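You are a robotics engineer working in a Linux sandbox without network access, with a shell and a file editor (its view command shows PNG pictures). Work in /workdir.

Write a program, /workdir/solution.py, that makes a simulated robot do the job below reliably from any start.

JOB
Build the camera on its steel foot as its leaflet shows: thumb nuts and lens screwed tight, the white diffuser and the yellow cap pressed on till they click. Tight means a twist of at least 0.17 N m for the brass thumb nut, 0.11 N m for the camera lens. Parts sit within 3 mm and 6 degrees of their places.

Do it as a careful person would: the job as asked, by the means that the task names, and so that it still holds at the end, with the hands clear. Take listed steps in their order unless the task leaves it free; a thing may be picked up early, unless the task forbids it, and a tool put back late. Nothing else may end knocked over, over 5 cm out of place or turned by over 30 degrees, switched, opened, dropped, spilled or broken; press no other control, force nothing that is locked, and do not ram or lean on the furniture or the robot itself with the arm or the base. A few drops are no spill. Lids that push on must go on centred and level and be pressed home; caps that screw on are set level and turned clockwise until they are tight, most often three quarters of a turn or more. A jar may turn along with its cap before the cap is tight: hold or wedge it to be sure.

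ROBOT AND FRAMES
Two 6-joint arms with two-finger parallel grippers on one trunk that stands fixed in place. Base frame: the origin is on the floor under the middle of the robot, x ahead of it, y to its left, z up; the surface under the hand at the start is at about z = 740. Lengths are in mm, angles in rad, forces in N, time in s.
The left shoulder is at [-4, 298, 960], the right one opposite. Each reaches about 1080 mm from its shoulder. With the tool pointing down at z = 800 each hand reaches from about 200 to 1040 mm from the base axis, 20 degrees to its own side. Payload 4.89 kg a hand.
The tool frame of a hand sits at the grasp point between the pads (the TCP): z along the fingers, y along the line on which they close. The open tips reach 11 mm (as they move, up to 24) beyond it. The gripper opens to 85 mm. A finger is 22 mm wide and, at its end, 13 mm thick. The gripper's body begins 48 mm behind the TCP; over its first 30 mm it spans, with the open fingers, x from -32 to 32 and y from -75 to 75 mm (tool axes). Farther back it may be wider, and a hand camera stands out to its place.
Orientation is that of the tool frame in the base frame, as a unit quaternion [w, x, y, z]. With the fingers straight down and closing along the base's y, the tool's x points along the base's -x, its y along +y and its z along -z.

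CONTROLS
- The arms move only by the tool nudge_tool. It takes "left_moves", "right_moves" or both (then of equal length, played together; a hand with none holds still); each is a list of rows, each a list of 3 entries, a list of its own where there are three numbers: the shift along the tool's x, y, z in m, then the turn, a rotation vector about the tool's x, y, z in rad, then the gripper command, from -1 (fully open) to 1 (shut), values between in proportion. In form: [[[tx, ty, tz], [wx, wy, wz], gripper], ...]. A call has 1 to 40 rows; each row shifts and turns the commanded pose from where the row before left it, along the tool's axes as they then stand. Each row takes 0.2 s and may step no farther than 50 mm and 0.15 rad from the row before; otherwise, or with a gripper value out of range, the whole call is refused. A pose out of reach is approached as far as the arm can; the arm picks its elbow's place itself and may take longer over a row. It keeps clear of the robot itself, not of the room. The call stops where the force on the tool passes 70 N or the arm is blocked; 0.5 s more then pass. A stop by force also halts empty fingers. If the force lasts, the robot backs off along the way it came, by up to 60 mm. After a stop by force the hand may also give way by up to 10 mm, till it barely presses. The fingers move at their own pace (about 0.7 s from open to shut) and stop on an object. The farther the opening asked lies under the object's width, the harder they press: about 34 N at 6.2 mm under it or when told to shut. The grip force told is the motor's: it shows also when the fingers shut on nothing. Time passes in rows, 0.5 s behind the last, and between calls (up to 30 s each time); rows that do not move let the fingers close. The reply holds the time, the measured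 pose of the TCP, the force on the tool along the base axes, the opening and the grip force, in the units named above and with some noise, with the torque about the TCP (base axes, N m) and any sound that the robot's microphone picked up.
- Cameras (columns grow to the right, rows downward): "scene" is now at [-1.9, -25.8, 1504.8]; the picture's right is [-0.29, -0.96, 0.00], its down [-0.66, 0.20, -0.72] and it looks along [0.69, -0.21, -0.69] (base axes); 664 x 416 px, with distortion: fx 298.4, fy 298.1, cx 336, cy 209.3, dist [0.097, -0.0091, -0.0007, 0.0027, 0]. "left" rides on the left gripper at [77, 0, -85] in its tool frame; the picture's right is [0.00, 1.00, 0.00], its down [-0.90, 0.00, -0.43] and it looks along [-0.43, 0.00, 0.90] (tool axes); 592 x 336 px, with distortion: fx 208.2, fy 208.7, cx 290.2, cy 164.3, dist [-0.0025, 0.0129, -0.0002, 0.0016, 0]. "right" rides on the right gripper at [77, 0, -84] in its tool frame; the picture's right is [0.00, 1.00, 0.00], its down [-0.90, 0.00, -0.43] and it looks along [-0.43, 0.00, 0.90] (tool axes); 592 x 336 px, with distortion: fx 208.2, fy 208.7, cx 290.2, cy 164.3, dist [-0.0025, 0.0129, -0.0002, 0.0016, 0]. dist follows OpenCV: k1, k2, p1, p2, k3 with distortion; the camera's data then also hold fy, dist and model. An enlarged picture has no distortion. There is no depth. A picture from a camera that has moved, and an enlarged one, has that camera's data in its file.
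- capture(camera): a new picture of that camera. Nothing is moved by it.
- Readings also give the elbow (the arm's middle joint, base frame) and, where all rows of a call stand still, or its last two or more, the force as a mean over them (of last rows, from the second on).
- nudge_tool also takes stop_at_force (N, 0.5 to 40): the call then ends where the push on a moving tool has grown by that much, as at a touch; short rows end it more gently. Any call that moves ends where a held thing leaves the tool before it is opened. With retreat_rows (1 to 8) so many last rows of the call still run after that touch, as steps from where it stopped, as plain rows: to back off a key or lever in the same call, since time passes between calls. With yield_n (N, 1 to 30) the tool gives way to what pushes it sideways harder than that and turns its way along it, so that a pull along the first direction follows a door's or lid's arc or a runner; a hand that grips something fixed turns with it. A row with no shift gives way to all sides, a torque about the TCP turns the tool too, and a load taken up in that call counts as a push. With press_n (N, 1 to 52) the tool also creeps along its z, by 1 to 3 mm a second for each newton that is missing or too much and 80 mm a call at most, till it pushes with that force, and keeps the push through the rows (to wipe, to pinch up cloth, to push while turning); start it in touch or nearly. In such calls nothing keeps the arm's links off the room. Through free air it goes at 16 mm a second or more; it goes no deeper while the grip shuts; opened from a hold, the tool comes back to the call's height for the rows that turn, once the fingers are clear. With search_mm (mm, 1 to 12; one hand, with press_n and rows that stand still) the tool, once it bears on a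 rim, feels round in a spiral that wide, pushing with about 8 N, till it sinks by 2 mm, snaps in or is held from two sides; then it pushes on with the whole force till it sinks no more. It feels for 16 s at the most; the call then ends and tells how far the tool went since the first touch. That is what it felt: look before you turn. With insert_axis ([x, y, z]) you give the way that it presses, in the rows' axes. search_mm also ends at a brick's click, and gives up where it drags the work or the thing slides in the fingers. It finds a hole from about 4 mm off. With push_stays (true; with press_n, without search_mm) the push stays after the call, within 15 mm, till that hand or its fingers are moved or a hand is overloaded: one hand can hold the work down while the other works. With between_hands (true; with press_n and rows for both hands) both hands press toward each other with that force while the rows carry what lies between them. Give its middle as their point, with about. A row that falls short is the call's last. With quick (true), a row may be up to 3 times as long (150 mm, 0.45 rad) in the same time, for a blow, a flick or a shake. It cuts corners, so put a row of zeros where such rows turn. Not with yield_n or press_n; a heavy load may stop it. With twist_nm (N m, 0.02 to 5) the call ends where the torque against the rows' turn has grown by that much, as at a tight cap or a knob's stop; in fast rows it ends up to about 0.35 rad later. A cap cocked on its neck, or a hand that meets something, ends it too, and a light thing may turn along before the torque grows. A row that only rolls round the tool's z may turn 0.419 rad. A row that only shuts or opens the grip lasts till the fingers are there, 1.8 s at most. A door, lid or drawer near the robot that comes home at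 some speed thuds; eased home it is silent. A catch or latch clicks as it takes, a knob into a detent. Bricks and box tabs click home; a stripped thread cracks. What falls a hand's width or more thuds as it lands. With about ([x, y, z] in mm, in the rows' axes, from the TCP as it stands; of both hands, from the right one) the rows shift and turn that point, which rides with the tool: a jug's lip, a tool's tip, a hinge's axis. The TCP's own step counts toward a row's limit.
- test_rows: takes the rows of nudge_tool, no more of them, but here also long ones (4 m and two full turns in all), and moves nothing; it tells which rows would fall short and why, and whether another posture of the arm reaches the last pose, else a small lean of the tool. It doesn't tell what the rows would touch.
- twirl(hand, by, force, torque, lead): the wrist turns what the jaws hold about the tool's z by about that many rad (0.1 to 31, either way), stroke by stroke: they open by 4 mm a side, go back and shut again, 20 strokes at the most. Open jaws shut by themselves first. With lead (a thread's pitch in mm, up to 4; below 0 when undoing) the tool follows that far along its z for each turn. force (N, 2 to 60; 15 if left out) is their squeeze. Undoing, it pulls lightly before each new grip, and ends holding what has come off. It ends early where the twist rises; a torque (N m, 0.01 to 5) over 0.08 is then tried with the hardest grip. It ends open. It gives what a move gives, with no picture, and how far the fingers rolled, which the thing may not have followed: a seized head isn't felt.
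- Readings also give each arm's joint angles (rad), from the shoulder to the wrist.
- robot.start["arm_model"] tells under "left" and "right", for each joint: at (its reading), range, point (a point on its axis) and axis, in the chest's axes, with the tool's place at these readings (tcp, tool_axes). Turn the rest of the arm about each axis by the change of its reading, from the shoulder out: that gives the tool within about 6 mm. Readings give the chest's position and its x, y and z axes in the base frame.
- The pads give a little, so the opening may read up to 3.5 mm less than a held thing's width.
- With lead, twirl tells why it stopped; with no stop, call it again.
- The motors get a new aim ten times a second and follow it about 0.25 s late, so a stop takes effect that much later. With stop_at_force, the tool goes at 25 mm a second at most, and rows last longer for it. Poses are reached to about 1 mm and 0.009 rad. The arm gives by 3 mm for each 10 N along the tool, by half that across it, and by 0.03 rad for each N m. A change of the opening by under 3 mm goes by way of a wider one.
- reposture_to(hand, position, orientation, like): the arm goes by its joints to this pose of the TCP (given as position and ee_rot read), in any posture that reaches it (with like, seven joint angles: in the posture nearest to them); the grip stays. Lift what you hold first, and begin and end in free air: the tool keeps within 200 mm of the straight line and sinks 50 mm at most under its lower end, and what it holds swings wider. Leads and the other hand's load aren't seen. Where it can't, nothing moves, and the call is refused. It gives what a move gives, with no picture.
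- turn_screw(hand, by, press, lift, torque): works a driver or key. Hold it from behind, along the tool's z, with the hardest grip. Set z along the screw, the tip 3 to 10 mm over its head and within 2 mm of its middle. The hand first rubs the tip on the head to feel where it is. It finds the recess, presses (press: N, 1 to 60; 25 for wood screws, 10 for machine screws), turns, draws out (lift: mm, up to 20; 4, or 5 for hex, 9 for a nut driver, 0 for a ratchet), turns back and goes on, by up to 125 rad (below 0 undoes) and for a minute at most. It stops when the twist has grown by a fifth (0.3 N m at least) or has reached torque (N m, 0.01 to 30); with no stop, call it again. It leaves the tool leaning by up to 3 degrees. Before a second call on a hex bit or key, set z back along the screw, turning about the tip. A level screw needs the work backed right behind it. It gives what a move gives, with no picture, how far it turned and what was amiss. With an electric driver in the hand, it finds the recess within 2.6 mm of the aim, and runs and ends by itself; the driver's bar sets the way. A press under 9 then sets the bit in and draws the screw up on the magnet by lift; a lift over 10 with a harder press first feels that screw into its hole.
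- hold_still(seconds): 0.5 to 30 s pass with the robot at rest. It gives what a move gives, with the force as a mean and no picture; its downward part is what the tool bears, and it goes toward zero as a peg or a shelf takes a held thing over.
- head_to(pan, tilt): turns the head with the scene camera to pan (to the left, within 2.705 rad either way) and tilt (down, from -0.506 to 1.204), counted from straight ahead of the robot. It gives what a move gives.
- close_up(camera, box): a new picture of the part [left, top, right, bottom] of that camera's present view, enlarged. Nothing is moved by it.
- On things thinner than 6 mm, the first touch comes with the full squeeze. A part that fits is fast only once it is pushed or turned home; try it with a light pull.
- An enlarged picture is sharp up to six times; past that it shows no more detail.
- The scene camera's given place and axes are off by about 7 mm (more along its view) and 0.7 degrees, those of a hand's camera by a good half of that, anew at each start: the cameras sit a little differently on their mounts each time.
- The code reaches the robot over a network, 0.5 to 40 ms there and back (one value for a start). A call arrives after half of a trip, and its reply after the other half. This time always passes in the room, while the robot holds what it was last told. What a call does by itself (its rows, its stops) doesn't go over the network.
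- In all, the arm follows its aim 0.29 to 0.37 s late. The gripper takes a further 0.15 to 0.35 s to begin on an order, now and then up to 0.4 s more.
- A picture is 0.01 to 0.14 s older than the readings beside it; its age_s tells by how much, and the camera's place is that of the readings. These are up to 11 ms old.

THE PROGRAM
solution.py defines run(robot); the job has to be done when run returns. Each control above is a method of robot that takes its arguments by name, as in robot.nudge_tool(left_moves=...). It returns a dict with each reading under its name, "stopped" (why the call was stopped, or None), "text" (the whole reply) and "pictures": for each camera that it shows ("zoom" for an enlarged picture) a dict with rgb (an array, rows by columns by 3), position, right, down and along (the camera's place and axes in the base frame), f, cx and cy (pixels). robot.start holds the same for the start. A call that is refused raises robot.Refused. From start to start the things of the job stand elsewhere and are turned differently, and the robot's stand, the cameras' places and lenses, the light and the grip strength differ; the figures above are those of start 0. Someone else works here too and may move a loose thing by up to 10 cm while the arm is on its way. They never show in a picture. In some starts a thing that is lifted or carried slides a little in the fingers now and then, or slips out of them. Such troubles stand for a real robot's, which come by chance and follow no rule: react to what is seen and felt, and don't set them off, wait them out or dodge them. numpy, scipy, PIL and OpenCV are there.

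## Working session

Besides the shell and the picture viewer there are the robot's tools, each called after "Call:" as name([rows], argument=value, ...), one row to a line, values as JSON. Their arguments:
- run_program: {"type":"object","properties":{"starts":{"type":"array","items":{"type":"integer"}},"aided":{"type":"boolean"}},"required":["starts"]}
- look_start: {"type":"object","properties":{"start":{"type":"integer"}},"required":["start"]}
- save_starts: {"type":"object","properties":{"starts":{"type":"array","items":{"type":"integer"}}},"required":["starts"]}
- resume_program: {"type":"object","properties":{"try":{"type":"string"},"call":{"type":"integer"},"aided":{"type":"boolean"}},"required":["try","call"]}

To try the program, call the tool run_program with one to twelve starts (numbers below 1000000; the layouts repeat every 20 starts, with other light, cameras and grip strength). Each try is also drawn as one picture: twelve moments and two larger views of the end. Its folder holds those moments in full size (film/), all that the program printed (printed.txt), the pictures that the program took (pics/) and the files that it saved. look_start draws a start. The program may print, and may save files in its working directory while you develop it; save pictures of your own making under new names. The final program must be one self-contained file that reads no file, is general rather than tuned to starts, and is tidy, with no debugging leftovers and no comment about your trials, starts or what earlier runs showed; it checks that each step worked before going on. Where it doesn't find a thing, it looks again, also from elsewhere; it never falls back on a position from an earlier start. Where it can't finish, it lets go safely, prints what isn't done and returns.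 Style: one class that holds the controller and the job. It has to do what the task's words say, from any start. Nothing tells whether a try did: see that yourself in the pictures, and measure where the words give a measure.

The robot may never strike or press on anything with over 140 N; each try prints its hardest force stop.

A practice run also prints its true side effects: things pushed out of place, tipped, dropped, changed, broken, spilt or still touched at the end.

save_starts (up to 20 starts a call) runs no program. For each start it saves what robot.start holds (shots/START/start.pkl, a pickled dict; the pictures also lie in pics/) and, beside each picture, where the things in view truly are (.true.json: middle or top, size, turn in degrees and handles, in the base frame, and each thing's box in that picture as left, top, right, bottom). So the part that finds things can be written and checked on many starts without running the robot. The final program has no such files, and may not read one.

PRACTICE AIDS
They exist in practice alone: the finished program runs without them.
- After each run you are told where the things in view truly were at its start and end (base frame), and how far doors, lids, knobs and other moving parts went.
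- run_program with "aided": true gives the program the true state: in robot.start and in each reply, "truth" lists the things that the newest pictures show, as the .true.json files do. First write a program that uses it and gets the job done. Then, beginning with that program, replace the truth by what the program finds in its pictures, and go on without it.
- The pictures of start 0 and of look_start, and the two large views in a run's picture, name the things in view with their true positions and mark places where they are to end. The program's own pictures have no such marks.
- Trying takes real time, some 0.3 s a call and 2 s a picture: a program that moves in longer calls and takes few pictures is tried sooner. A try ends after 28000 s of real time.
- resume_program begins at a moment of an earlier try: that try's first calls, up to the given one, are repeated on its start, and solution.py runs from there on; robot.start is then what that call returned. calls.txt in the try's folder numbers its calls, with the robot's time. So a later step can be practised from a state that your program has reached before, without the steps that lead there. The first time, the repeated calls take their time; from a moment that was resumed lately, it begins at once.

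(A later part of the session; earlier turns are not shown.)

```bash
cd /workdir && ls -la . src dev tmp runs && cat mk.sh
```

```text
.:
total 96
drwxr-xr-x  9 agent agent  4096 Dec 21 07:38 .
drwxr-xr-x 22 root  root   4096 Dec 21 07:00 ..
drwxr-xr-x  2 agent agent  4096 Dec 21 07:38 dev
-rwxr-xr-x  1 agent agent   352 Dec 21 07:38 mk.sh
drwxr-xr-x  2 agent agent  4096 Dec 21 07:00 pics
drwxr-xr-x  7 agent agent  4096 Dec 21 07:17 runs
drwxr-xr-x 22 agent agent  4096 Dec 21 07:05 shots
-rw-r--r--  1 agent agent 51106 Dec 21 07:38 solution.py
drwxr-xr-x  2 agent agent  4096 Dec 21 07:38 src
drwxr-xr-x  3 agent agent  4096 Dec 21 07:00 start0
drwxr-xr-x  2 agent agent  4096 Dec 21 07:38 tmp

dev:
total 36
drwxr-xr-x 2 agent agent 4096 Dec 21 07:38 .
drwxr-xr-x 9 agent agent 4096 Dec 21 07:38 ..
-rw-r--r-- 1 agent agent 2628 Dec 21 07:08 base0.py
-rw-r--r-- 1 agent agent  971 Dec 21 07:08 e1.py
-rw-r--r-- 1 agent agent 1376 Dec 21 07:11 e2.py
-rw-r--r-- 1 agent agent 3320 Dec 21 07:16 e3.py
-rw-r--r-- 1 agent agent 1053 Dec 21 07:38 hook.py
-rw-r--r-- 1 agent agent  308 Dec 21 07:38 r_survey.py
-rw-r--r-- 1 agent agent 1955 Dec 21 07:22 vis0.py

runs:
total 28
drwxr-xr-x 7 agent agent 4096 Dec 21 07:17 .
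drwxr-xr-x 9 agent agent 4096 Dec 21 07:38 ..
drwxr-xr-x 3 agent agent 4096 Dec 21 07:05 002_start1
drwxr-xr-x 4 agent agent 4096 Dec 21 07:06 003_start0
drwxr-xr-x 4 agent agent 4096 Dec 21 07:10 004_start2
drwxr-xr-x 4 agent agent 4096 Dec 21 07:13 005_start2
drwxr-xr-x 4 agent agent 4096 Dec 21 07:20 006_start2

src:
total 60
drwxr-xr-x 2 agent agent  4096 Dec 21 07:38 .
drwxr-xr-x 9 agent agent  4096 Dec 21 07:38 ..
-rw-r--r-- 1 agent agent 28548 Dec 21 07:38 a_model.py
-rw-r--r-- 1 agent agent 21197 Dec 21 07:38 b_control.py

tmp:
total 42832
drwxr-xr-x 2 agent agent     4096 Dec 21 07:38 .
drwxr-xr-x 9 agent agent     4096 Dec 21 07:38 ..
-rw-r--r-- 1 agent agent     2579 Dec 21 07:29 bench.py
-rw-r--r-- 1 agent agent     2351 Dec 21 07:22 cal.py
-rw-r--r-- 1 agent agent      196 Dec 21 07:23 calx.pkl
-rw-r--r-- 1 agent agent     1563 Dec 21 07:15 chk.py
-rw-r--r-- 1 agent agent    49745 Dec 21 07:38 core.py
-rw-r--r-- 1 agent agent    50798 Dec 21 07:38 devcore.py
-rw-r--r-- 1 agent agent     1542 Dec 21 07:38 fake.py
-rw-r--r-- 1 agent agent      914 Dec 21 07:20 g.py
-rw-r--r-- 1 agent agent 34779869 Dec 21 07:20 geo.pkl
-rw-r--r-- 1 agent agent  2038078 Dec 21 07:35 m.png
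-rw-r--r-- 1 agent agent     1031 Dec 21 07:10 mont.py
-rw-r--r-- 1 agent agent     3609 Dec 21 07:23 prof.py
-rw-r--r-- 1 agent agent      716 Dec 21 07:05 sheet.py
-rw-r--r-- 1 agent agent  3076598 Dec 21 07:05 sheet0.png
-rw-r--r-- 1 agent agent   728876 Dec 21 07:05 sheet18.png
-rw-r--r-- 1 agent agent  3062073 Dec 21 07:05 sheet9.png
-rw-r--r-- 1 agent agent     1132 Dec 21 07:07 stats.py
-rw-r--r-- 1 agent agent      764 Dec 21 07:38 t_bay.py
-rw-r--r-- 1 agent agent     1050 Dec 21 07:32 t_fit.py
#!/bin/bash
cd /workdir; cat src/a_model.py src/b_control.py $( [ -f src/c_job.py ] && echo src/c_job.py ) > tmp/core.py
cat tmp/core.py dev/hook.py > tmp/devcore.py
if [ "$1" = final ]; then cat tmp/core.py src/d_run.py > solution.py; else cat tmp/devcore.py $1 > solution.py; fi
python3 -c "import ast;ast.parse(open('/workdir/solution.py').read())"
```

```bash
cd /workdir && cat src/a_model.py
```

```text
"""Builds the inspection camera on its steel foot, step by step as its leaflet shows.

Lengths are in mm and angles in rad. A pose is a 4 x 4 matrix in the base frame. A stance
is (x, y, z, heading, lean): the tool points down, with its camera behind the heading, and
then leans about the line on which its fingers close.
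"""
from types import SimpleNamespace as Record

import cv2
import numpy as np
from scipy.ndimage import gaussian_filter1d, maximum_filter
from scipy.spatial.transform import Rotation

TABLE = 740.0
STUD = 37.0
FULL_OPENING = 85.0
CAMERA_PLACE = np.array([76.8, 0.0, -84.8])
CAMERA_AXES = np.array([[0.0, -0.9027, -0.4303], [1.0, 0.0, 0.0], [0.0, -0.4303, 0.9027]])

# The kit's bay, measured from the table's edge at the yellow tape: u to the back, v to the left.
BAY_U, BAY_V = (-15.0, 420.0), (-75.0, 495.0)
WALL_V, LEAFLET_U, LEAFLET_SLOPE = 497.0, 415.0, 0.42


def tube(r, z0, z1, bore=0.0, x=0.0, tinted=True):
    return Record(r=r, half=None, bore=bore, z0=z0, z1=z1, x=x, y=0.0, tinted=tinted)


def box(length, width, z0, z1, x=0.0, y=0.0, tinted=True):
    half = np.array([length, width]) / 2
    return Record(r=float(np.hypot(*half)), half=half, bore=0.0, z0=z0, z1=z1, x=x, y=y,
                  tinted=tinted)


def kind(name, tint, solids, width, tip, count=1, marks=(), grips=()):
    """A part: its solids, its marked circles (r, z, x), and how the fingers take it.

    They close on `width`, with their tips `tip` over its underside. `grips` lists the
    tool's headings against the part's long axis; a round part has none.
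    """
    return Record(name=name, tint=tint, solids=solids, width=width, tip=tip, count=count,
                  marks=marks, grips=grips, height=max(s.z1 for s in solids),
                  radius=max(s.r for s in solids))


def stud_holes(z):
    return [(3.0, z, -STUD), (3.0, z, STUD)]


ENDWAYS, SQUARE = (0.0, np.pi), (0.0, np.pi / 2, np.pi, -np.pi / 2)
FOOT = kind('steel foot', None, [box(130, 90, 0, 14)]
            + [s for x in (-STUD, STUD) for s in (tube(4.4, 14, 15.4, x=x), tube(2.5, 14, 65, x=x))],
            74 + 5, 30, grips=(np.pi / 2, -np.pi / 2))
PROCESSOR = kind('processor board', 'red', [box(88, 44, 0, 1.6), box(24, 24, 1.6, 14.6, tinted=False)],
                 24, 4.5, marks=stud_holes(1.6), grips=SQUARE)
SPACER = kind('spacer', 'brass', [tube(6, 0, 18, bore=3.3)], 12, 5, count=2)
SENSOR = kind('sensor board', 'green', [box(88, 44, 0, 1.6), box(24, 24, 1.6, 12.8, tinted=False)],
              24, 4, marks=stud_holes(1.6), grips=SQUARE)
HOUSING = kind('housing', 'blue', [box(102, 56, 0, 44), tube(14, 44, 48.8, bore=10.6, tinted=False)],
               56, 20, marks=stud_holes(44), grips=ENDWAYS)
NUT = kind('thumb nut', 'brass', [tube(12.25, 3.5, 14, bore=3.2), tube(7, 0, 3.5)], 24.5, 6.5, count=2)
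FILTER = kind('colour filter', 'teal', [tube(10, 0, 15.2)], 20, 8.5, marks=[(8.1, 15.2, 0)])
LENS = kind('lens', 'dark', [tube(19, 0, 24), tube(15, 24, 65)], 30, 42, marks=[(11.1, 65.2, 0)])
FOCUS = kind('focus ring', 'orange', [tube(21, 0, 12, bore=15.5)], 42, 2.5)
LIGHT = kind('light ring', 'dark', [tube(29, 0, 15, bore=15.6), tube(19.5, 15, 20, bore=15.6)], 58, 3)
DIFFUSER = kind('diffuser', 'white', [tube(29, 0, 9, bore=20)], 58, 2)
CAP = kind('dust cap', 'yellow', [tube(18.5, 0, 13)], 37, 6)
KINDS = (FOOT, PROCESSOR, SPACER, SENSOR, HOUSING, NUT, FILTER, LENS, FOCUS, LIGHT, DIFFUSER, CAP)
# Beside the bay: a wiring panel, its leads, and a window sill. UNSEEN fills it till it is surveyed.
FURNITURE = [box(300, 600, 0, 135, x=418, y=-390), box(300, 600, 0, 15, x=150, y=-385),
             box(900, 110, 280, 380, x=-560, y=WALL_V)]
UNSEEN = box(450, 600, 0, 80, x=205, y=210)
HUES = {'red': (0, 8), 'orange': (19, 7), 'brass': (41, 9), 'yellow': (46, 9),
        'green': (136, 14), 'teal': (182, 11), 'blue': (214, 11)}


# ---------------------------------------------------------------- geometry

def pose_at(position=(0, 0, 0), turn=(0, 0, 0)):
    pose = np.eye(4)
    pose[:3, :3] = Rotation.from_rotvec(turn).as_matrix()
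    pose[:3, 3] = position
    return pose


def apply(pose, points):
    return points @ pose[:3, :3].T + pose[:3, 3]


def unapply(pose, points):
    return (points - pose[:3, 3]) @ pose[:3, :3]


def between(a, b):
    """Pose b as seen from pose a."""
    return np.linalg.solve(a, b)


def turn_of(pose):
    return Rotation.from_matrix(pose[:3, :3]).as_rotvec()


def yaw_of(pose):
    return float(np.arctan2(pose[1, 0], pose[0, 0]))


def tilt_of(pose):
    return float(np.arccos(np.clip(pose[2, 2], -1, 1)))


def wrap(angle):
    return (angle + np.pi) % (2 * np.pi) - np.pi


def stance_axes(stances):
    heading, lean = stances[..., 3], stances[..., 4]
    ahead = np.stack([np.cos(heading), np.sin(heading), 0 * heading], -1)
    side = np.stack([-np.sin(heading), np.cos(heading), 0 * heading], -1)
    along = ahead * np.sin(lean)[..., None] - np.cos(lean)[..., None] * [0, 0, 1]
    return np.stack([np.cross(side, along), side, along], -1)


def stance_pose(stance):
    pose = pose_at(stance[:3])
    pose[:3, :3] = stance_axes(np.asarray(stance, float))
    return pose


def stance_of(pose):
    heading = np.arctan2(-pose[0, 1], pose[1, 1])
    lean = np.arctan2(pose[:2, 2] @ [np.cos(heading), np.sin(heading)], -pose[2, 2])
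    return np.r_[pose[:3, 3], heading, lean]


def stances_along(corners, step, turn):
    """Stances along straight legs, with a pause at each corner."""
    path = [corners[0]]
    for a, b in zip(corners, corners[1:]):
        count = np.ceil(max(np.linalg.norm((b - a)[:3]) / step, np.linalg.norm((b - a)[3:]) / turn))
        if np.linalg.norm((b - a) * [1, 1, 1, 100, 100]) > 1e-6:
            path += list(np.linspace(a, b, int(count) + 1)[0 if len(path) > 1 else 1:])
    return np.array(path if len(path) > 1 else corners[:2])


def tip_depth(opening):
    """How far the fingertips reach beyond the TCP: they advance as the fingers close."""
    return np.sqrt(57.0 ** 2 - ((opening - 12) / 2) ** 2) - 32.9


def gripper_solids(opening):
    """What hides things from the hand's own camera, in the tool frame."""
    tip, solids = tip_depth(opening), [box(64, 80, -100, -46)]
    for side in (-1, 1):
        solids += [box(24, 15.5, tip - 39, tip + 0.8, y=side * (opening / 2 + 7)),
                   box(32, 38, tip - 62, tip - 37, y=side * (opening / 2 + 13)),
                   box(34, 26, -90, -30, y=side * 62)]
    return solids


def gripper_balls(opening):
    """Balls (x, y, z, r) in the tool frame that fill the hand and its camera."""
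    tip = tip_depth(opening)
    balls = [(0, 0, -z, 40) for z in (88, 120, 155, 190)]
    balls += [(82, 0, -97, 23), (55, 0, -115, 16), (-38, 0, -100, 22)]
    for side in (-1, 1):
        balls += [(x, side * (opening / 2 + 6.5), tip - z, 7.5) for x in (-5, 5) for z in (7, 17, 27)]
        balls += [(0, side * (opening / 2 + 15), tip - 47, 17)]
        balls += [(0, side * 60, -z, 16) for z in (46, 65, 83)]
    return np.array(balls, float)


def gap_to(solid, points):
    """Signed distance of points from a solid (its bore counts as filled)."""
    x, y, z = points[..., 0] - solid.x, points[..., 1] - solid.y, points[..., 2]
    if solid.half is None:
        gaps = [np.hypot(x, y) - solid.r]
    else:
        gaps = [abs(x) - solid.half[0], abs(y) - solid.half[1]]
    gaps = np.array(gaps + [np.maximum(solid.z0 - z, z - solid.z1)])
    return np.linalg.norm(np.maximum(gaps, 0), axis=0) + np.minimum(gaps.max(0), 0)


def rim(solid, z, radius=None):
    """Points round a solid at the height z."""
    if solid.half is None or radius:
        angle = np.linspace(0, 2 * np.pi, 32, endpoint=False)
        flat = (radius or solid.r) * np.c_[np.cos(angle), np.sin(angle)]
    else:
        flat = solid.half * [(1, 1), (-1, 1), (-1, -1), (1, -1)]
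    return np.c_[flat + [solid.x, solid.y], np.full(len(flat), z)]


def hull_points(solids):
    return np.vstack([rim(s, z) for s in solids for z in (s.z0, s.z1)])


def edges_of(part, eye):
    """Points, directions and weights of a part's edges, for an eye in the part's frame."""
    found = []

    def circle(r, z, x, weight):
        angle = np.linspace(0, 2 * np.pi, int(np.clip(3.5 * r, 18, 64)), endpoint=False)
        cos, sin = np.cos(angle), np.sin(angle)
        found.append(np.c_[x + r * cos, r * sin, z + 0 * cos, -sin, cos, 0 * cos, weight + 0 * cos])

    def line(a, b, weight):
        length = np.linalg.norm(b - a)
        if length > 4:
            share = np.linspace(1.5 / length, 1 - 1.5 / length, int(np.clip(length / 2, 4, 28)))
            found.append(np.c_[a + np.outer(share, b - a),
                               np.tile(np.r_[(b - a) / length, weight], (len(share), 1))])

    for s in part.solids:
        low = 0.5 if s.z0 == 0 else 0.3
        if s.half is None:
            circle(s.r - 0.1, s.z1 - 0.1, s.x, 1)
            circle(s.r - 0.1, s.z0 + 0.3, s.x, low)
            if s.bore:
                circle(s.bore, s.z1 - 0.1, s.x, 1)
            towards = np.arctan2(eye[1], eye[0] - s.x)
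            spread = np.arccos(min(1.0, s.r / np.hypot(eye[1], eye[0] - s.x)))
            for angle in (towards - spread, towards + spread):
                x, y = s.x + s.r * np.cos(angle), s.r * np.sin(angle)
                line(np.array([x, y, s.z0]), np.array([x, y, s.z1]), 1)
        else:
            weight = 1 if s.tinted else 0.3
            top, bottom = rim(s, s.z1 - 0.1), rim(s, s.z0 + 0.2)
            for i in range(4):
                line(top[i - 1], top[i], weight)
                line(bottom[i - 1], bottom[i], low * weight)
                line(bottom[i], top[i], 0.7 * weight)
    for r, z, x in part.marks:
        circle(r, z, x, 1)
    found = np.vstack(found)
    return found[:, :3], found[:, 3:6], found[:, 6]


def hidden(points, eye, bodies):
    """Which points the bodies (solids, pose, margin) hide from the eye."""
    rays = eye - points
    lengths = np.linalg.norm(rays, axis=1, keepdims=True)
    steps = np.r_[np.arange(0, 8, 0.8), np.arange(8, min(170, lengths.min() - 15), 1.6)]
    marched = points[:, None] + (rays / lengths)[:, None] * steps[:, None]
    result = np.zeros(len(points), bool)
    for solids, pose, margin in bodies:
        x, y, z = np.moveaxis(unapply(pose, marched), -1, 0)
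        for s in solids:
            inside = (z > s.z0 - margin) & (z < s.z1 + margin)
            if s.half is None:
                square = (x - s.x) ** 2 + y ** 2
                inside &= square < (s.r + margin) ** 2
                if s.bore:
                    inside &= square > (s.bore - margin) ** 2
            else:
                inside &= (abs(x - s.x) < s.half[0] + margin) & (abs(y - s.y) < s.half[1] + margin)
            result |= inside.any(1)
    return result


# ---------------------------------------------------------------- pictures

def make_view(picture):
    """A picture without distortion and colour cast, with its camera's pose."""
    rgb, f, cx, cy = picture['rgb'], picture['f'], picture['cx'], picture['cy']
    if picture.get('dist') is not None:
        ideal = np.array([[f, 0, cx], [0, f, cy], [0, 0, 1]])
        real = np.array([[f, 0, cx], [0, picture['fy'], cy], [0, 0, 1]])
        rgb = cv2.undistort(rgb, real, np.array(picture['dist'], float), None, ideal)
    rgb = rgb.astype(np.float32)
    some = rgb[::4, ::4].reshape(-1, 3)
    grey = some[(np.ptp(some, axis=1) < 0.25 * some.max(1)) & (some.max(1) > 45)]
    if len(grey) > 300:
        rgb /= np.median(grey / grey.mean(1, keepdims=True), axis=0)
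    pose = pose_at(picture['position'])
    pose[:3, :3] = Rotation.from_matrix(
        np.array([picture['right'], picture['down'], picture['along']]).T).as_matrix()
    red, green, blue = np.moveaxis(np.sqrt(rgb + 4), -1, 0)
    tones = np.dstack([(red + green + blue) / 3, red - green, (red + green) / 2 - blue])
    return Record(rgb=rgb, tones=tones, pose=pose, told=pose, f=f, centre=np.array([cx, cy]),
                  size=np.array(rgb.shape[1::-1]), hand=[], tints={})


def project(view, points):
    local = unapply(view.pose, points)
    return view.f * local[..., :2] / np.maximum(local[..., 2:], 1.0) + view.centre


def on_level(view, pixel, z):
    """Where the ray through a pixel meets the level z."""
    ray = view.pose[:3, :3] @ np.r_[(np.asarray(pixel) - view.centre) / view.f, 1]
    return view.pose[:3, 3] + ray * (z - view.pose[2, 3]) / min(ray[2], -0.02)


def sample(image, pixels):
    return cv2.remap(image, pixels.astype(np.float32), None, cv2.INTER_LINEAR)


def in_picture(view, pixels, border=3):
    return ((pixels > border) & (pixels < view.size - 1 - border)).all(-1)


def ramp(values, low, high):
    return np.clip((values - low) / (high - low), 0, 1)


def tint_map(view, tint):
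    """How well each pixel (0 to 1) agrees with a colour."""
    if tint not in view.tints:
        rgb = cv2.GaussianBlur(view.rgb, (0, 0), 0.7)
        red, green, blue = np.moveaxis(rgb / (rgb.max(2, keepdims=True) + 12), -1, 0)
        a, b = red - (green + blue) / 2, 0.866 * (green - blue)
        strength = np.hypot(a, b)
        if tint in HUES:
            hue, width = HUES[tint]
            off = abs(np.degrees(wrap(np.arctan2(b, a) - np.radians(hue))))
            match = ramp(off, 1.7 * width, width) * ramp(strength, 0.17, 0.34)
        else:
            ratio = rgb.mean(2) / table_brightness(view, rgb.mean(2), strength < 0.2)
            match = ramp(ratio, 0.76, 0.58) if tint == 'dark' else ramp(ratio, 1.06, 1.22)
            match = match * ramp(strength, 0.36, 0.24)
        view.tints[tint] = match.astype(np.float32)
    return view.tints[tint]


def table_brightness(view, brightness, grey):
    """The brightness of the bare table round each pixel."""
    typical = np.percentile(brightness[grey], 60) if grey.any() else brightness.mean()
    plain = np.where(grey & (brightness > 0.45 * typical), brightness, typical)
    shrink = min(1.0, max(view.pose[2, 3] - TABLE, 100) / view.f / 4)
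    small = cv2.resize(plain, None, fx=shrink, fy=shrink, interpolation=cv2.INTER_AREA)
    small = cv2.medianBlur(np.clip(small, 1, 255).astype(np.uint8), 27)
    return cv2.resize(cv2.blur(small.astype(np.float32), (5, 5)), brightness.shape[::-1])


def paint(canvas, pixels, value):
    outline = cv2.convexHull(np.round(np.clip(pixels, -2000, 3000) * 8).astype(np.int32))
    cv2.fillConvexPoly(canvas, outline, value, shift=3)
    return canvas


def stencil(view, part, pose, corner, scale, shape):
    """A part's image in a window: 1 where it has its colour, 2 where another, else 0."""
    canvas = np.zeros(shape, np.uint8)

    def pixels(points):
        return (project(view, apply(pose, points)) - corner) * scale

    for s in sorted(part.solids, key=lambda s: not s.tinted):
        paint(canvas, pixels(hull_points([s])), 1 if s.tinted else 2)
    bore = part.solids[0].bore
    if bore > 10:
        ends = [paint(np.zeros(shape, np.uint8), pixels(rim(part.solids[0], z, bore)), 1)
                for z in (0, part.height)]
        canvas[(ends[0] & ends[1]) > 0] = 0
    return canvas


def slide_stencil(view, tint, known, part, pose, reach):
    """The best agreement of a part's image with a colour map near a pose, and its shift."""
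    pixels = project(view, apply(pose, hull_points(part.solids)))
    per_mm = view.f / max(unapply(view.pose, pose[:3, 3])[2], 50)
    scale = min(1.0, 26 / (part.radius * per_mm))
    band = max(2, round(min(0.35 * part.radius + 1, 6) * per_mm * scale))
    slack = int(reach * per_mm * scale) + 1
    corner = pixels.min(0) - (band + 1) / scale
    width, height = np.minimum(np.ptp(pixels, axis=0) * scale, 200).astype(int) + 2 * band + 3
    drawn = stencil(view, part, pose, corner, scale, (height, width))
    disc = cv2.getStructuringElement(cv2.MORPH_ELLIPSE, (2 * band + 1,) * 2)
    inner, outer = drawn == 1, (cv2.dilate(drawn, disc) > 0) & (drawn == 0)
    warp = np.c_[np.eye(2) * scale, slack - corner * scale]
    size = (width + 2 * slack, height + 2 * slack)
    tint, known = cv2.warpAffine(tint, warp, size), cv2.warpAffine(known, warp, size)

    def total(image, mask):
        return cv2.matchTemplate(image, mask.astype(np.float32), cv2.TM_CCORR)

    within = total(tint * (0.45 + 0.55 * known), inner) / (inner.sum() + 1)
    around = total(tint * known, outer) / np.maximum(total(known, outer), 0.5 * outer.sum() + 1)
    _, best, _, place = cv2.minMaxLoc(within - around)
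    return best, (np.array(place) - slack) / scale


def edge_terms(view, part, pose, reach, seen):
    """How far the picture's edges lie from a part's, with the slopes for part and camera."""
    points, directions, weights = edges_of(part, unapply(pose, view.pose[:3, 3]))
    world = apply(pose, points)
    pixels = project(view, world)
    keep = seen & in_picture(view, pixels)
    if not keep.any():
        return None
    points, world, pixels, weights = points[keep], world[keep], pixels[keep], weights[keep]
    along = project(view, world + 0.1 * directions[keep] @ pose[:3, :3].T) - pixels
    along /= np.linalg.norm(along, axis=1, keepdims=True) + 1e-9
    across = along[:, ::-1] * [-1, 1]
    local = unapply(view.pose, world)
    per_pixel = local[:, 2] / view.f
    span = max(1.5, reach / per_pixel.mean())
    offsets = np.arange(-np.ceil(span) - 2, np.ceil(span) + 2.1, 0.5)
    lines = pixels[:, None] + offsets[:, None] * across[:, None]
    profiles = sum(sample(view.tones, lines + k * along[:, None]) for k in (-2, -1, 0, 1, 2)) / 5
    steep = np.linalg.norm(gaussian_filter1d(profiles, 1.5, axis=1, order=1), axis=2)
    peaks = (steep[:, 1:-1] >= steep[:, :-2]) & (steep[:, 1:-1] >= steep[:, 2:])
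    worth = peaks * np.sqrt(steep[:, 1:-1]) * np.exp(-0.7 * (offsets[1:-1] / span) ** 2)
    best, row = worth.argmax(1) + 1, np.arange(len(points))
    before, peak, after = (steep[row, best + k] for k in (-1, 0, 1))
    found = offsets[best] + 0.25 * np.clip(
        (before - after) / np.minimum(before - 2 * peak + after, -1e-6), -1, 1)
    pull = np.c_[across, -(across * local[:, :2]).sum(1) / local[:, 2]]
    own = pull @ view.pose[:3, :3].T @ pose[:3, :3]
    return Record(off=found * per_pixel, weight=weights, grain=per_pixel.mean(),
                  clear=ramp(peak, 0.025, 0.1) * (worth.max(1) > 0),
                  part=np.c_[own, np.cross(points, own)], camera=-np.c_[pull, np.cross(local, pull)])


def edges_seen(view, part, pose, others=()):
    eye = view.pose[:3, 3]
    points = apply(pose, edges_of(part, unapply(pose, eye))[0])
    return ~hidden(points, eye, [(part.solids, pose, -0.4)] + view.hand + list(others))


def trust(terms, reach):
    """Weights that let stray edges count for little."""
    scale = max(0.3 * reach, 0.4 * terms.grain)
    return terms.weight * terms.clear / (1 + (terms.off / scale) ** 2) / (0.25 + terms.grain ** 2)


def support(terms):
    """The share of a part's visible edges that the picture bears out."""
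    near = abs(terms.off) < 0.3 + 0.6 * terms.grain
    return float((terms.weight * terms.clear * near).sum() / max(terms.weight.sum(), 15))


def fit_edges(views, part, pose, spread, reach=2.5, others=()):
    """Refines a pose on the pictures' edges; `spread` is its leeway along and about its axes."""
    stiffness = 1 / np.maximum(spread, 1e-5) ** 2
    moved, seen, all_terms = np.zeros(6), None, []
    for index, near in enumerate(np.geomspace(reach, min(reach, 0.6), 8)):
        if index in (0, 4):
            seen = [edges_seen(view, part, pose, others) for view in views]
        all_terms = [edge_terms(view, part, pose, near, s) for view, s in zip(views, seen)]
        all_terms = [terms for terms in all_terms if terms]
        matrix, vector = np.diag(stiffness), -stiffness * moved
        for terms in all_terms:
            weighted = terms.part.T * trust(terms, near)
            matrix, vector = matrix + weighted @ terms.part, vector + weighted @ terms.off
        step = np.linalg.solve(matrix, vector)
        moved += step
        pose = pose @ pose_at(step[:3], step[3:])
    return pose, float(np.mean([support(terms) for terms in all_terms] or [0]))


def lying_spread(part, shift=20.0):
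    """The leeway of a part that stands on the table."""
    return np.array([shift, shift, 0, 0, 0, shift / 40 if part.grips else 0])


def level_grid(frame, us, vs, z):
    u, v = np.meshgrid(us, vs, indexing='ij')
    return apply(frame, np.dstack([u, v, np.full(u.shape, z)]))


def from_above(view, image, grid):
    """An image redrawn on a level grid of points."""
    ahead = unapply(view.pose, grid)[..., 2] > 20
    return sample(image, np.where(ahead[..., None], np.clip(project(view, grid), -9, 3000), -9))


def find_tape(views):
    """The bay's frame: where the leftmost yellow tape meets the table's edge, x along the tape."""
    grid = level_grid(np.eye(4), np.arange(200, 1250, 2.0), np.arange(-800, 800, 2.0), TABLE)
    disc = cv2.getStructuringElement(cv2.MORPH_ELLIPSE, (11, 11))
    points, lines = [], []
    for view in views:
        light, warm, yellow = np.moveaxis(from_above(view, view.tones, grid), -1, 0)
        yellow = np.maximum(yellow - abs(warm - 0.2 * yellow), 0) / (light + 2)
        thin = (cv2.morphologyEx(yellow, cv2.MORPH_TOPHAT, disc) > 0.09).astype(np.uint8)
        thin = cv2.morphologyEx(thin, cv2.MORPH_OPEN, np.ones((2, 2), np.uint8))
        points.append(grid[thin > 0][:, :2])
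        found = cv2.HoughLinesP(thin, 1, np.pi / 360, 50, minLineLength=60, maxLineGap=6)
        for c0, r0, c1, r1 in [] if found is None else found[:, 0]:
            a, b = sorted([grid[r0, c0, :2], grid[r1, c1, :2]], key=np.linalg.norm)
            lines.append((a, (b - a) / np.linalg.norm(b - a), np.linalg.norm(b - a)))
    if not lines:
        return None
    way = max(lines, key=lambda line: line[2])[1]
    left = np.array([-way[1], way[0]])
    start, way, _ = max((line for line in lines if line[1] @ way > 0.99),
                        key=lambda line: line[0] @ left + 0.1 * line[2])
    points = np.vstack(points)
    for width in (14, 10, 8):
        near = points[abs((points - start) @ [-way[1], way[0]]) < width]
        line = cv2.fitLine(near.astype(np.float32), cv2.DIST_HUBER, 3, 0.01, 0.001).ravel()
        start, way = line[2:].astype(float), line[:2] * np.sign(line[:2] @ way)
    along = np.sort((near - start) @ way)
    front = along[np.argmax(along[12:] - along[:-12] < 12)]
    frame = pose_at([*(start + front * way), TABLE], [0, 0, np.arctan2(way[1], way[0])])
    return frame @ pose_at([front_edge(views, frame), 0, 0])


def front_edge(views, frame):
    """How far the table's edge lies from the first piece of tape that is in sight."""
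    us, steps = np.arange(-160.0, 12.0), []
    grid = level_grid(frame, us, np.arange(-250.0, 460.0, 5), 0)
    for view in views:
        tone = from_above(view, view.tones[..., 0], grid)
        seen = cv2.erode(from_above(view, hand_mask(view), grid), np.ones((13, 1))) > 0.99
        step = abs(gaussian_filter1d(tone, 2, axis=0, order=1))
        steps.append([np.median(row[ok]) if ok.sum() > 25 else 0 for row, ok in zip(step, seen)])
    steps = np.max(steps, axis=0)
    peaks = np.flatnonzero((steps == maximum_filter(steps, 9)) & (steps > max(0.03, 0.3 * steps.max())))
    return us[peaks[-1]] if len(peaks) else -7.0


def in_bay(bay, point, margin=0.0):
    u, v, _ = unapply(bay, point)
    return (BAY_U[0] - margin < u < BAY_U[1] + margin) and (BAY_V[0] - margin < v < BAY_V[1] + margin)


def hand_mask(view):
    """0 where the hand or its load fills the picture, else 1."""
    mask = np.ones(view.rgb.shape[:2], np.uint8)
    for solids, pose, _ in view.hand:
        for solid in solids:
            paint(mask, project(view, apply(pose, hull_points([solid]))), 0)
    return mask.astype(np.float32)


def search_part(view, part, bay):
    """Where a coloured part may stand on the table, as a list of (score, pose)."""
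    known = hand_mask(view)
    tint = tint_map(view, part.tint) * known
    if part.tint in ('brass', 'yellow'):
        tape = apply(bay, hull_points([box(620, 15, 0, 0, x=305)]))
        tape = np.vstack([np.linspace(tape[i - 1], tape[i], 40) for i in range(4)])
        tape = tape[unapply(view.pose, tape)[:, 2] > 40]
        if len(tape):
            known = known * paint(np.ones(known.shape, np.uint8), project(view, tape), 0)
    per_mm = view.f / np.linalg.norm(on_level(view, view.size / 2, TABLE) - view.pose[:3, 3])
    shrink = min(1.0, 8 / (part.radius * per_mm))
    blurred = cv2.GaussianBlur(cv2.resize(tint * (0.3 + 0.7 * known), None, fx=shrink, fy=shrink,
                                          interpolation=cv2.INTER_AREA),
                               (0, 0), 0.6 * part.radius * per_mm * shrink)
    peaks = np.argwhere((blurred == maximum_filter(blurred, 5)) & (blurred > 0.08))
    places = [on_level(view, (peak[::-1] + 0.5) / shrink, TABLE + part.height / 2)
              for peak in sorted(peaks, key=lambda peak: -blurred[tuple(peak)])]
    found = []
    for place in [place for place in places if in_bay(bay, place, 15)][:8]:
        yaws = np.arange(0, np.pi, np.pi / 18) if part.grips else [0.0]
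        score, pose = max((match_stencil(view, tint, known, part, pose_at([*place[:2], TABLE], [0, 0, yaw]))
                           for yaw in yaws), key=lambda result: result[0])
        if score > 0.3:
            pose, _ = fit_edges([view], part, pose, lying_spread(part), 1.5 + part.radius / 15)
            fill, _ = slide_stencil(view, tint, known, part, pose, 0)
            _, edges = fit_edges([view], part, pose, np.zeros(6), 0.8)
            if in_bay(bay, pose[:3, 3]):
                found.append((fill * edges, pose))
    return sorted(found, key=lambda result: -result[0])


def match_stencil(view, tint, known, part, pose):
    """Slides a part over its level to where it agrees best with a colour map."""
    for reach in (0.9 * part.radius, 3):
        score, shift = slide_stencil(view, tint, known, part, pose, reach)
        middle = pose[:3, 3] + [0, 0, part.height / 2]
        pose = pose.copy()
        pose[:2, 3] = on_level(view, project(view, middle) + shift, middle[2])[:2]
    return score, pose


def search_foot(view, bay, others):
    """Where the foot may lie, by the straight edges of its plate, as a list of (score, pose)."""
    step, plate = 1.5, FOOT.solids[0]
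    us, vs = np.arange(BAY_U[0] - 20, BAY_U[1], step), np.arange(BAY_V[0], BAY_V[1], step)
    grid = level_grid(bay, us, vs, plate.z1)
    known = hand_mask(view).astype(np.uint8)
    for solids, pose, _ in others:
        paint(known, project(view, apply(pose, hull_points(solids))), 0)
    known = cv2.erode(from_above(view, known.astype(np.float32), grid), np.ones((7, 7))) > 0.99
    tone = from_above(view, cv2.GaussianBlur(view.tones[..., 0], (0, 0), 0.8), grid)
    slopes = np.dstack([cv2.Sobel(tone, cv2.CV_32F, 0, 1), cv2.Sobel(tone, cv2.CV_32F, 1, 0)]) / 8
    middle, (long, short) = np.array(tone.shape[::-1]) / 2, np.round(plate.half / step).astype(int)
    size, found = int(2 * np.hypot(*middle)), []
    for yaw in np.arange(0, np.pi / 2, np.pi / 60):
        axes = np.array([[np.cos(yaw), np.sin(yaw)], [-np.sin(yaw), np.cos(yaw)]])
        warp = np.c_[axes[::-1, ::-1], size / 2 - axes[::-1, ::-1] @ middle]
        parts = abs(slopes @ axes.T.astype(np.float32))
        edges = [cv2.warpAffine(ramp(parts[..., i] - 2 * parts[..., 1 - i], 0.02, 0.12) * known,
                                warp, (size, size)) for i in (0, 1)]
        edges = [cv2.dilate(edges[0], np.ones((3, 1))), cv2.dilate(edges[1], np.ones((1, 3)))]
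        for turn, (a, b) in enumerate([(long, short), (short, long)]):
            ends, sides = cv2.blur(edges[0], (2 * b, 1)), cv2.blur(edges[1], (1, 2 * a))
            ends, sides = np.sqrt(abs(ends)), np.sqrt(abs(sides))
            total = np.roll(ends, a, 0) + np.roll(ends, -a, 0) + np.roll(sides, b, 1) + np.roll(sides, -b, 1)
            _, best, _, place = cv2.minMaxLoc(total)
            column, row = cv2.invertAffineTransform(warp) @ [*place, 1]
            found.append((best, bay @ pose_at([us[0] + row * step, vs[0] + column * step, 0],
                                              [0, 0, yaw + turn * np.pi / 2])))
    found = [fit_edges([view], FOOT, pose, lying_spread(FOOT), 3.5, others)[::-1]
             for _, pose in sorted(found, key=lambda result: -result[0])[:3]]
    return sorted((result for result in found if in_bay(bay, result[1][:3, 3], -40)),
                  key=lambda result: -result[0])
```

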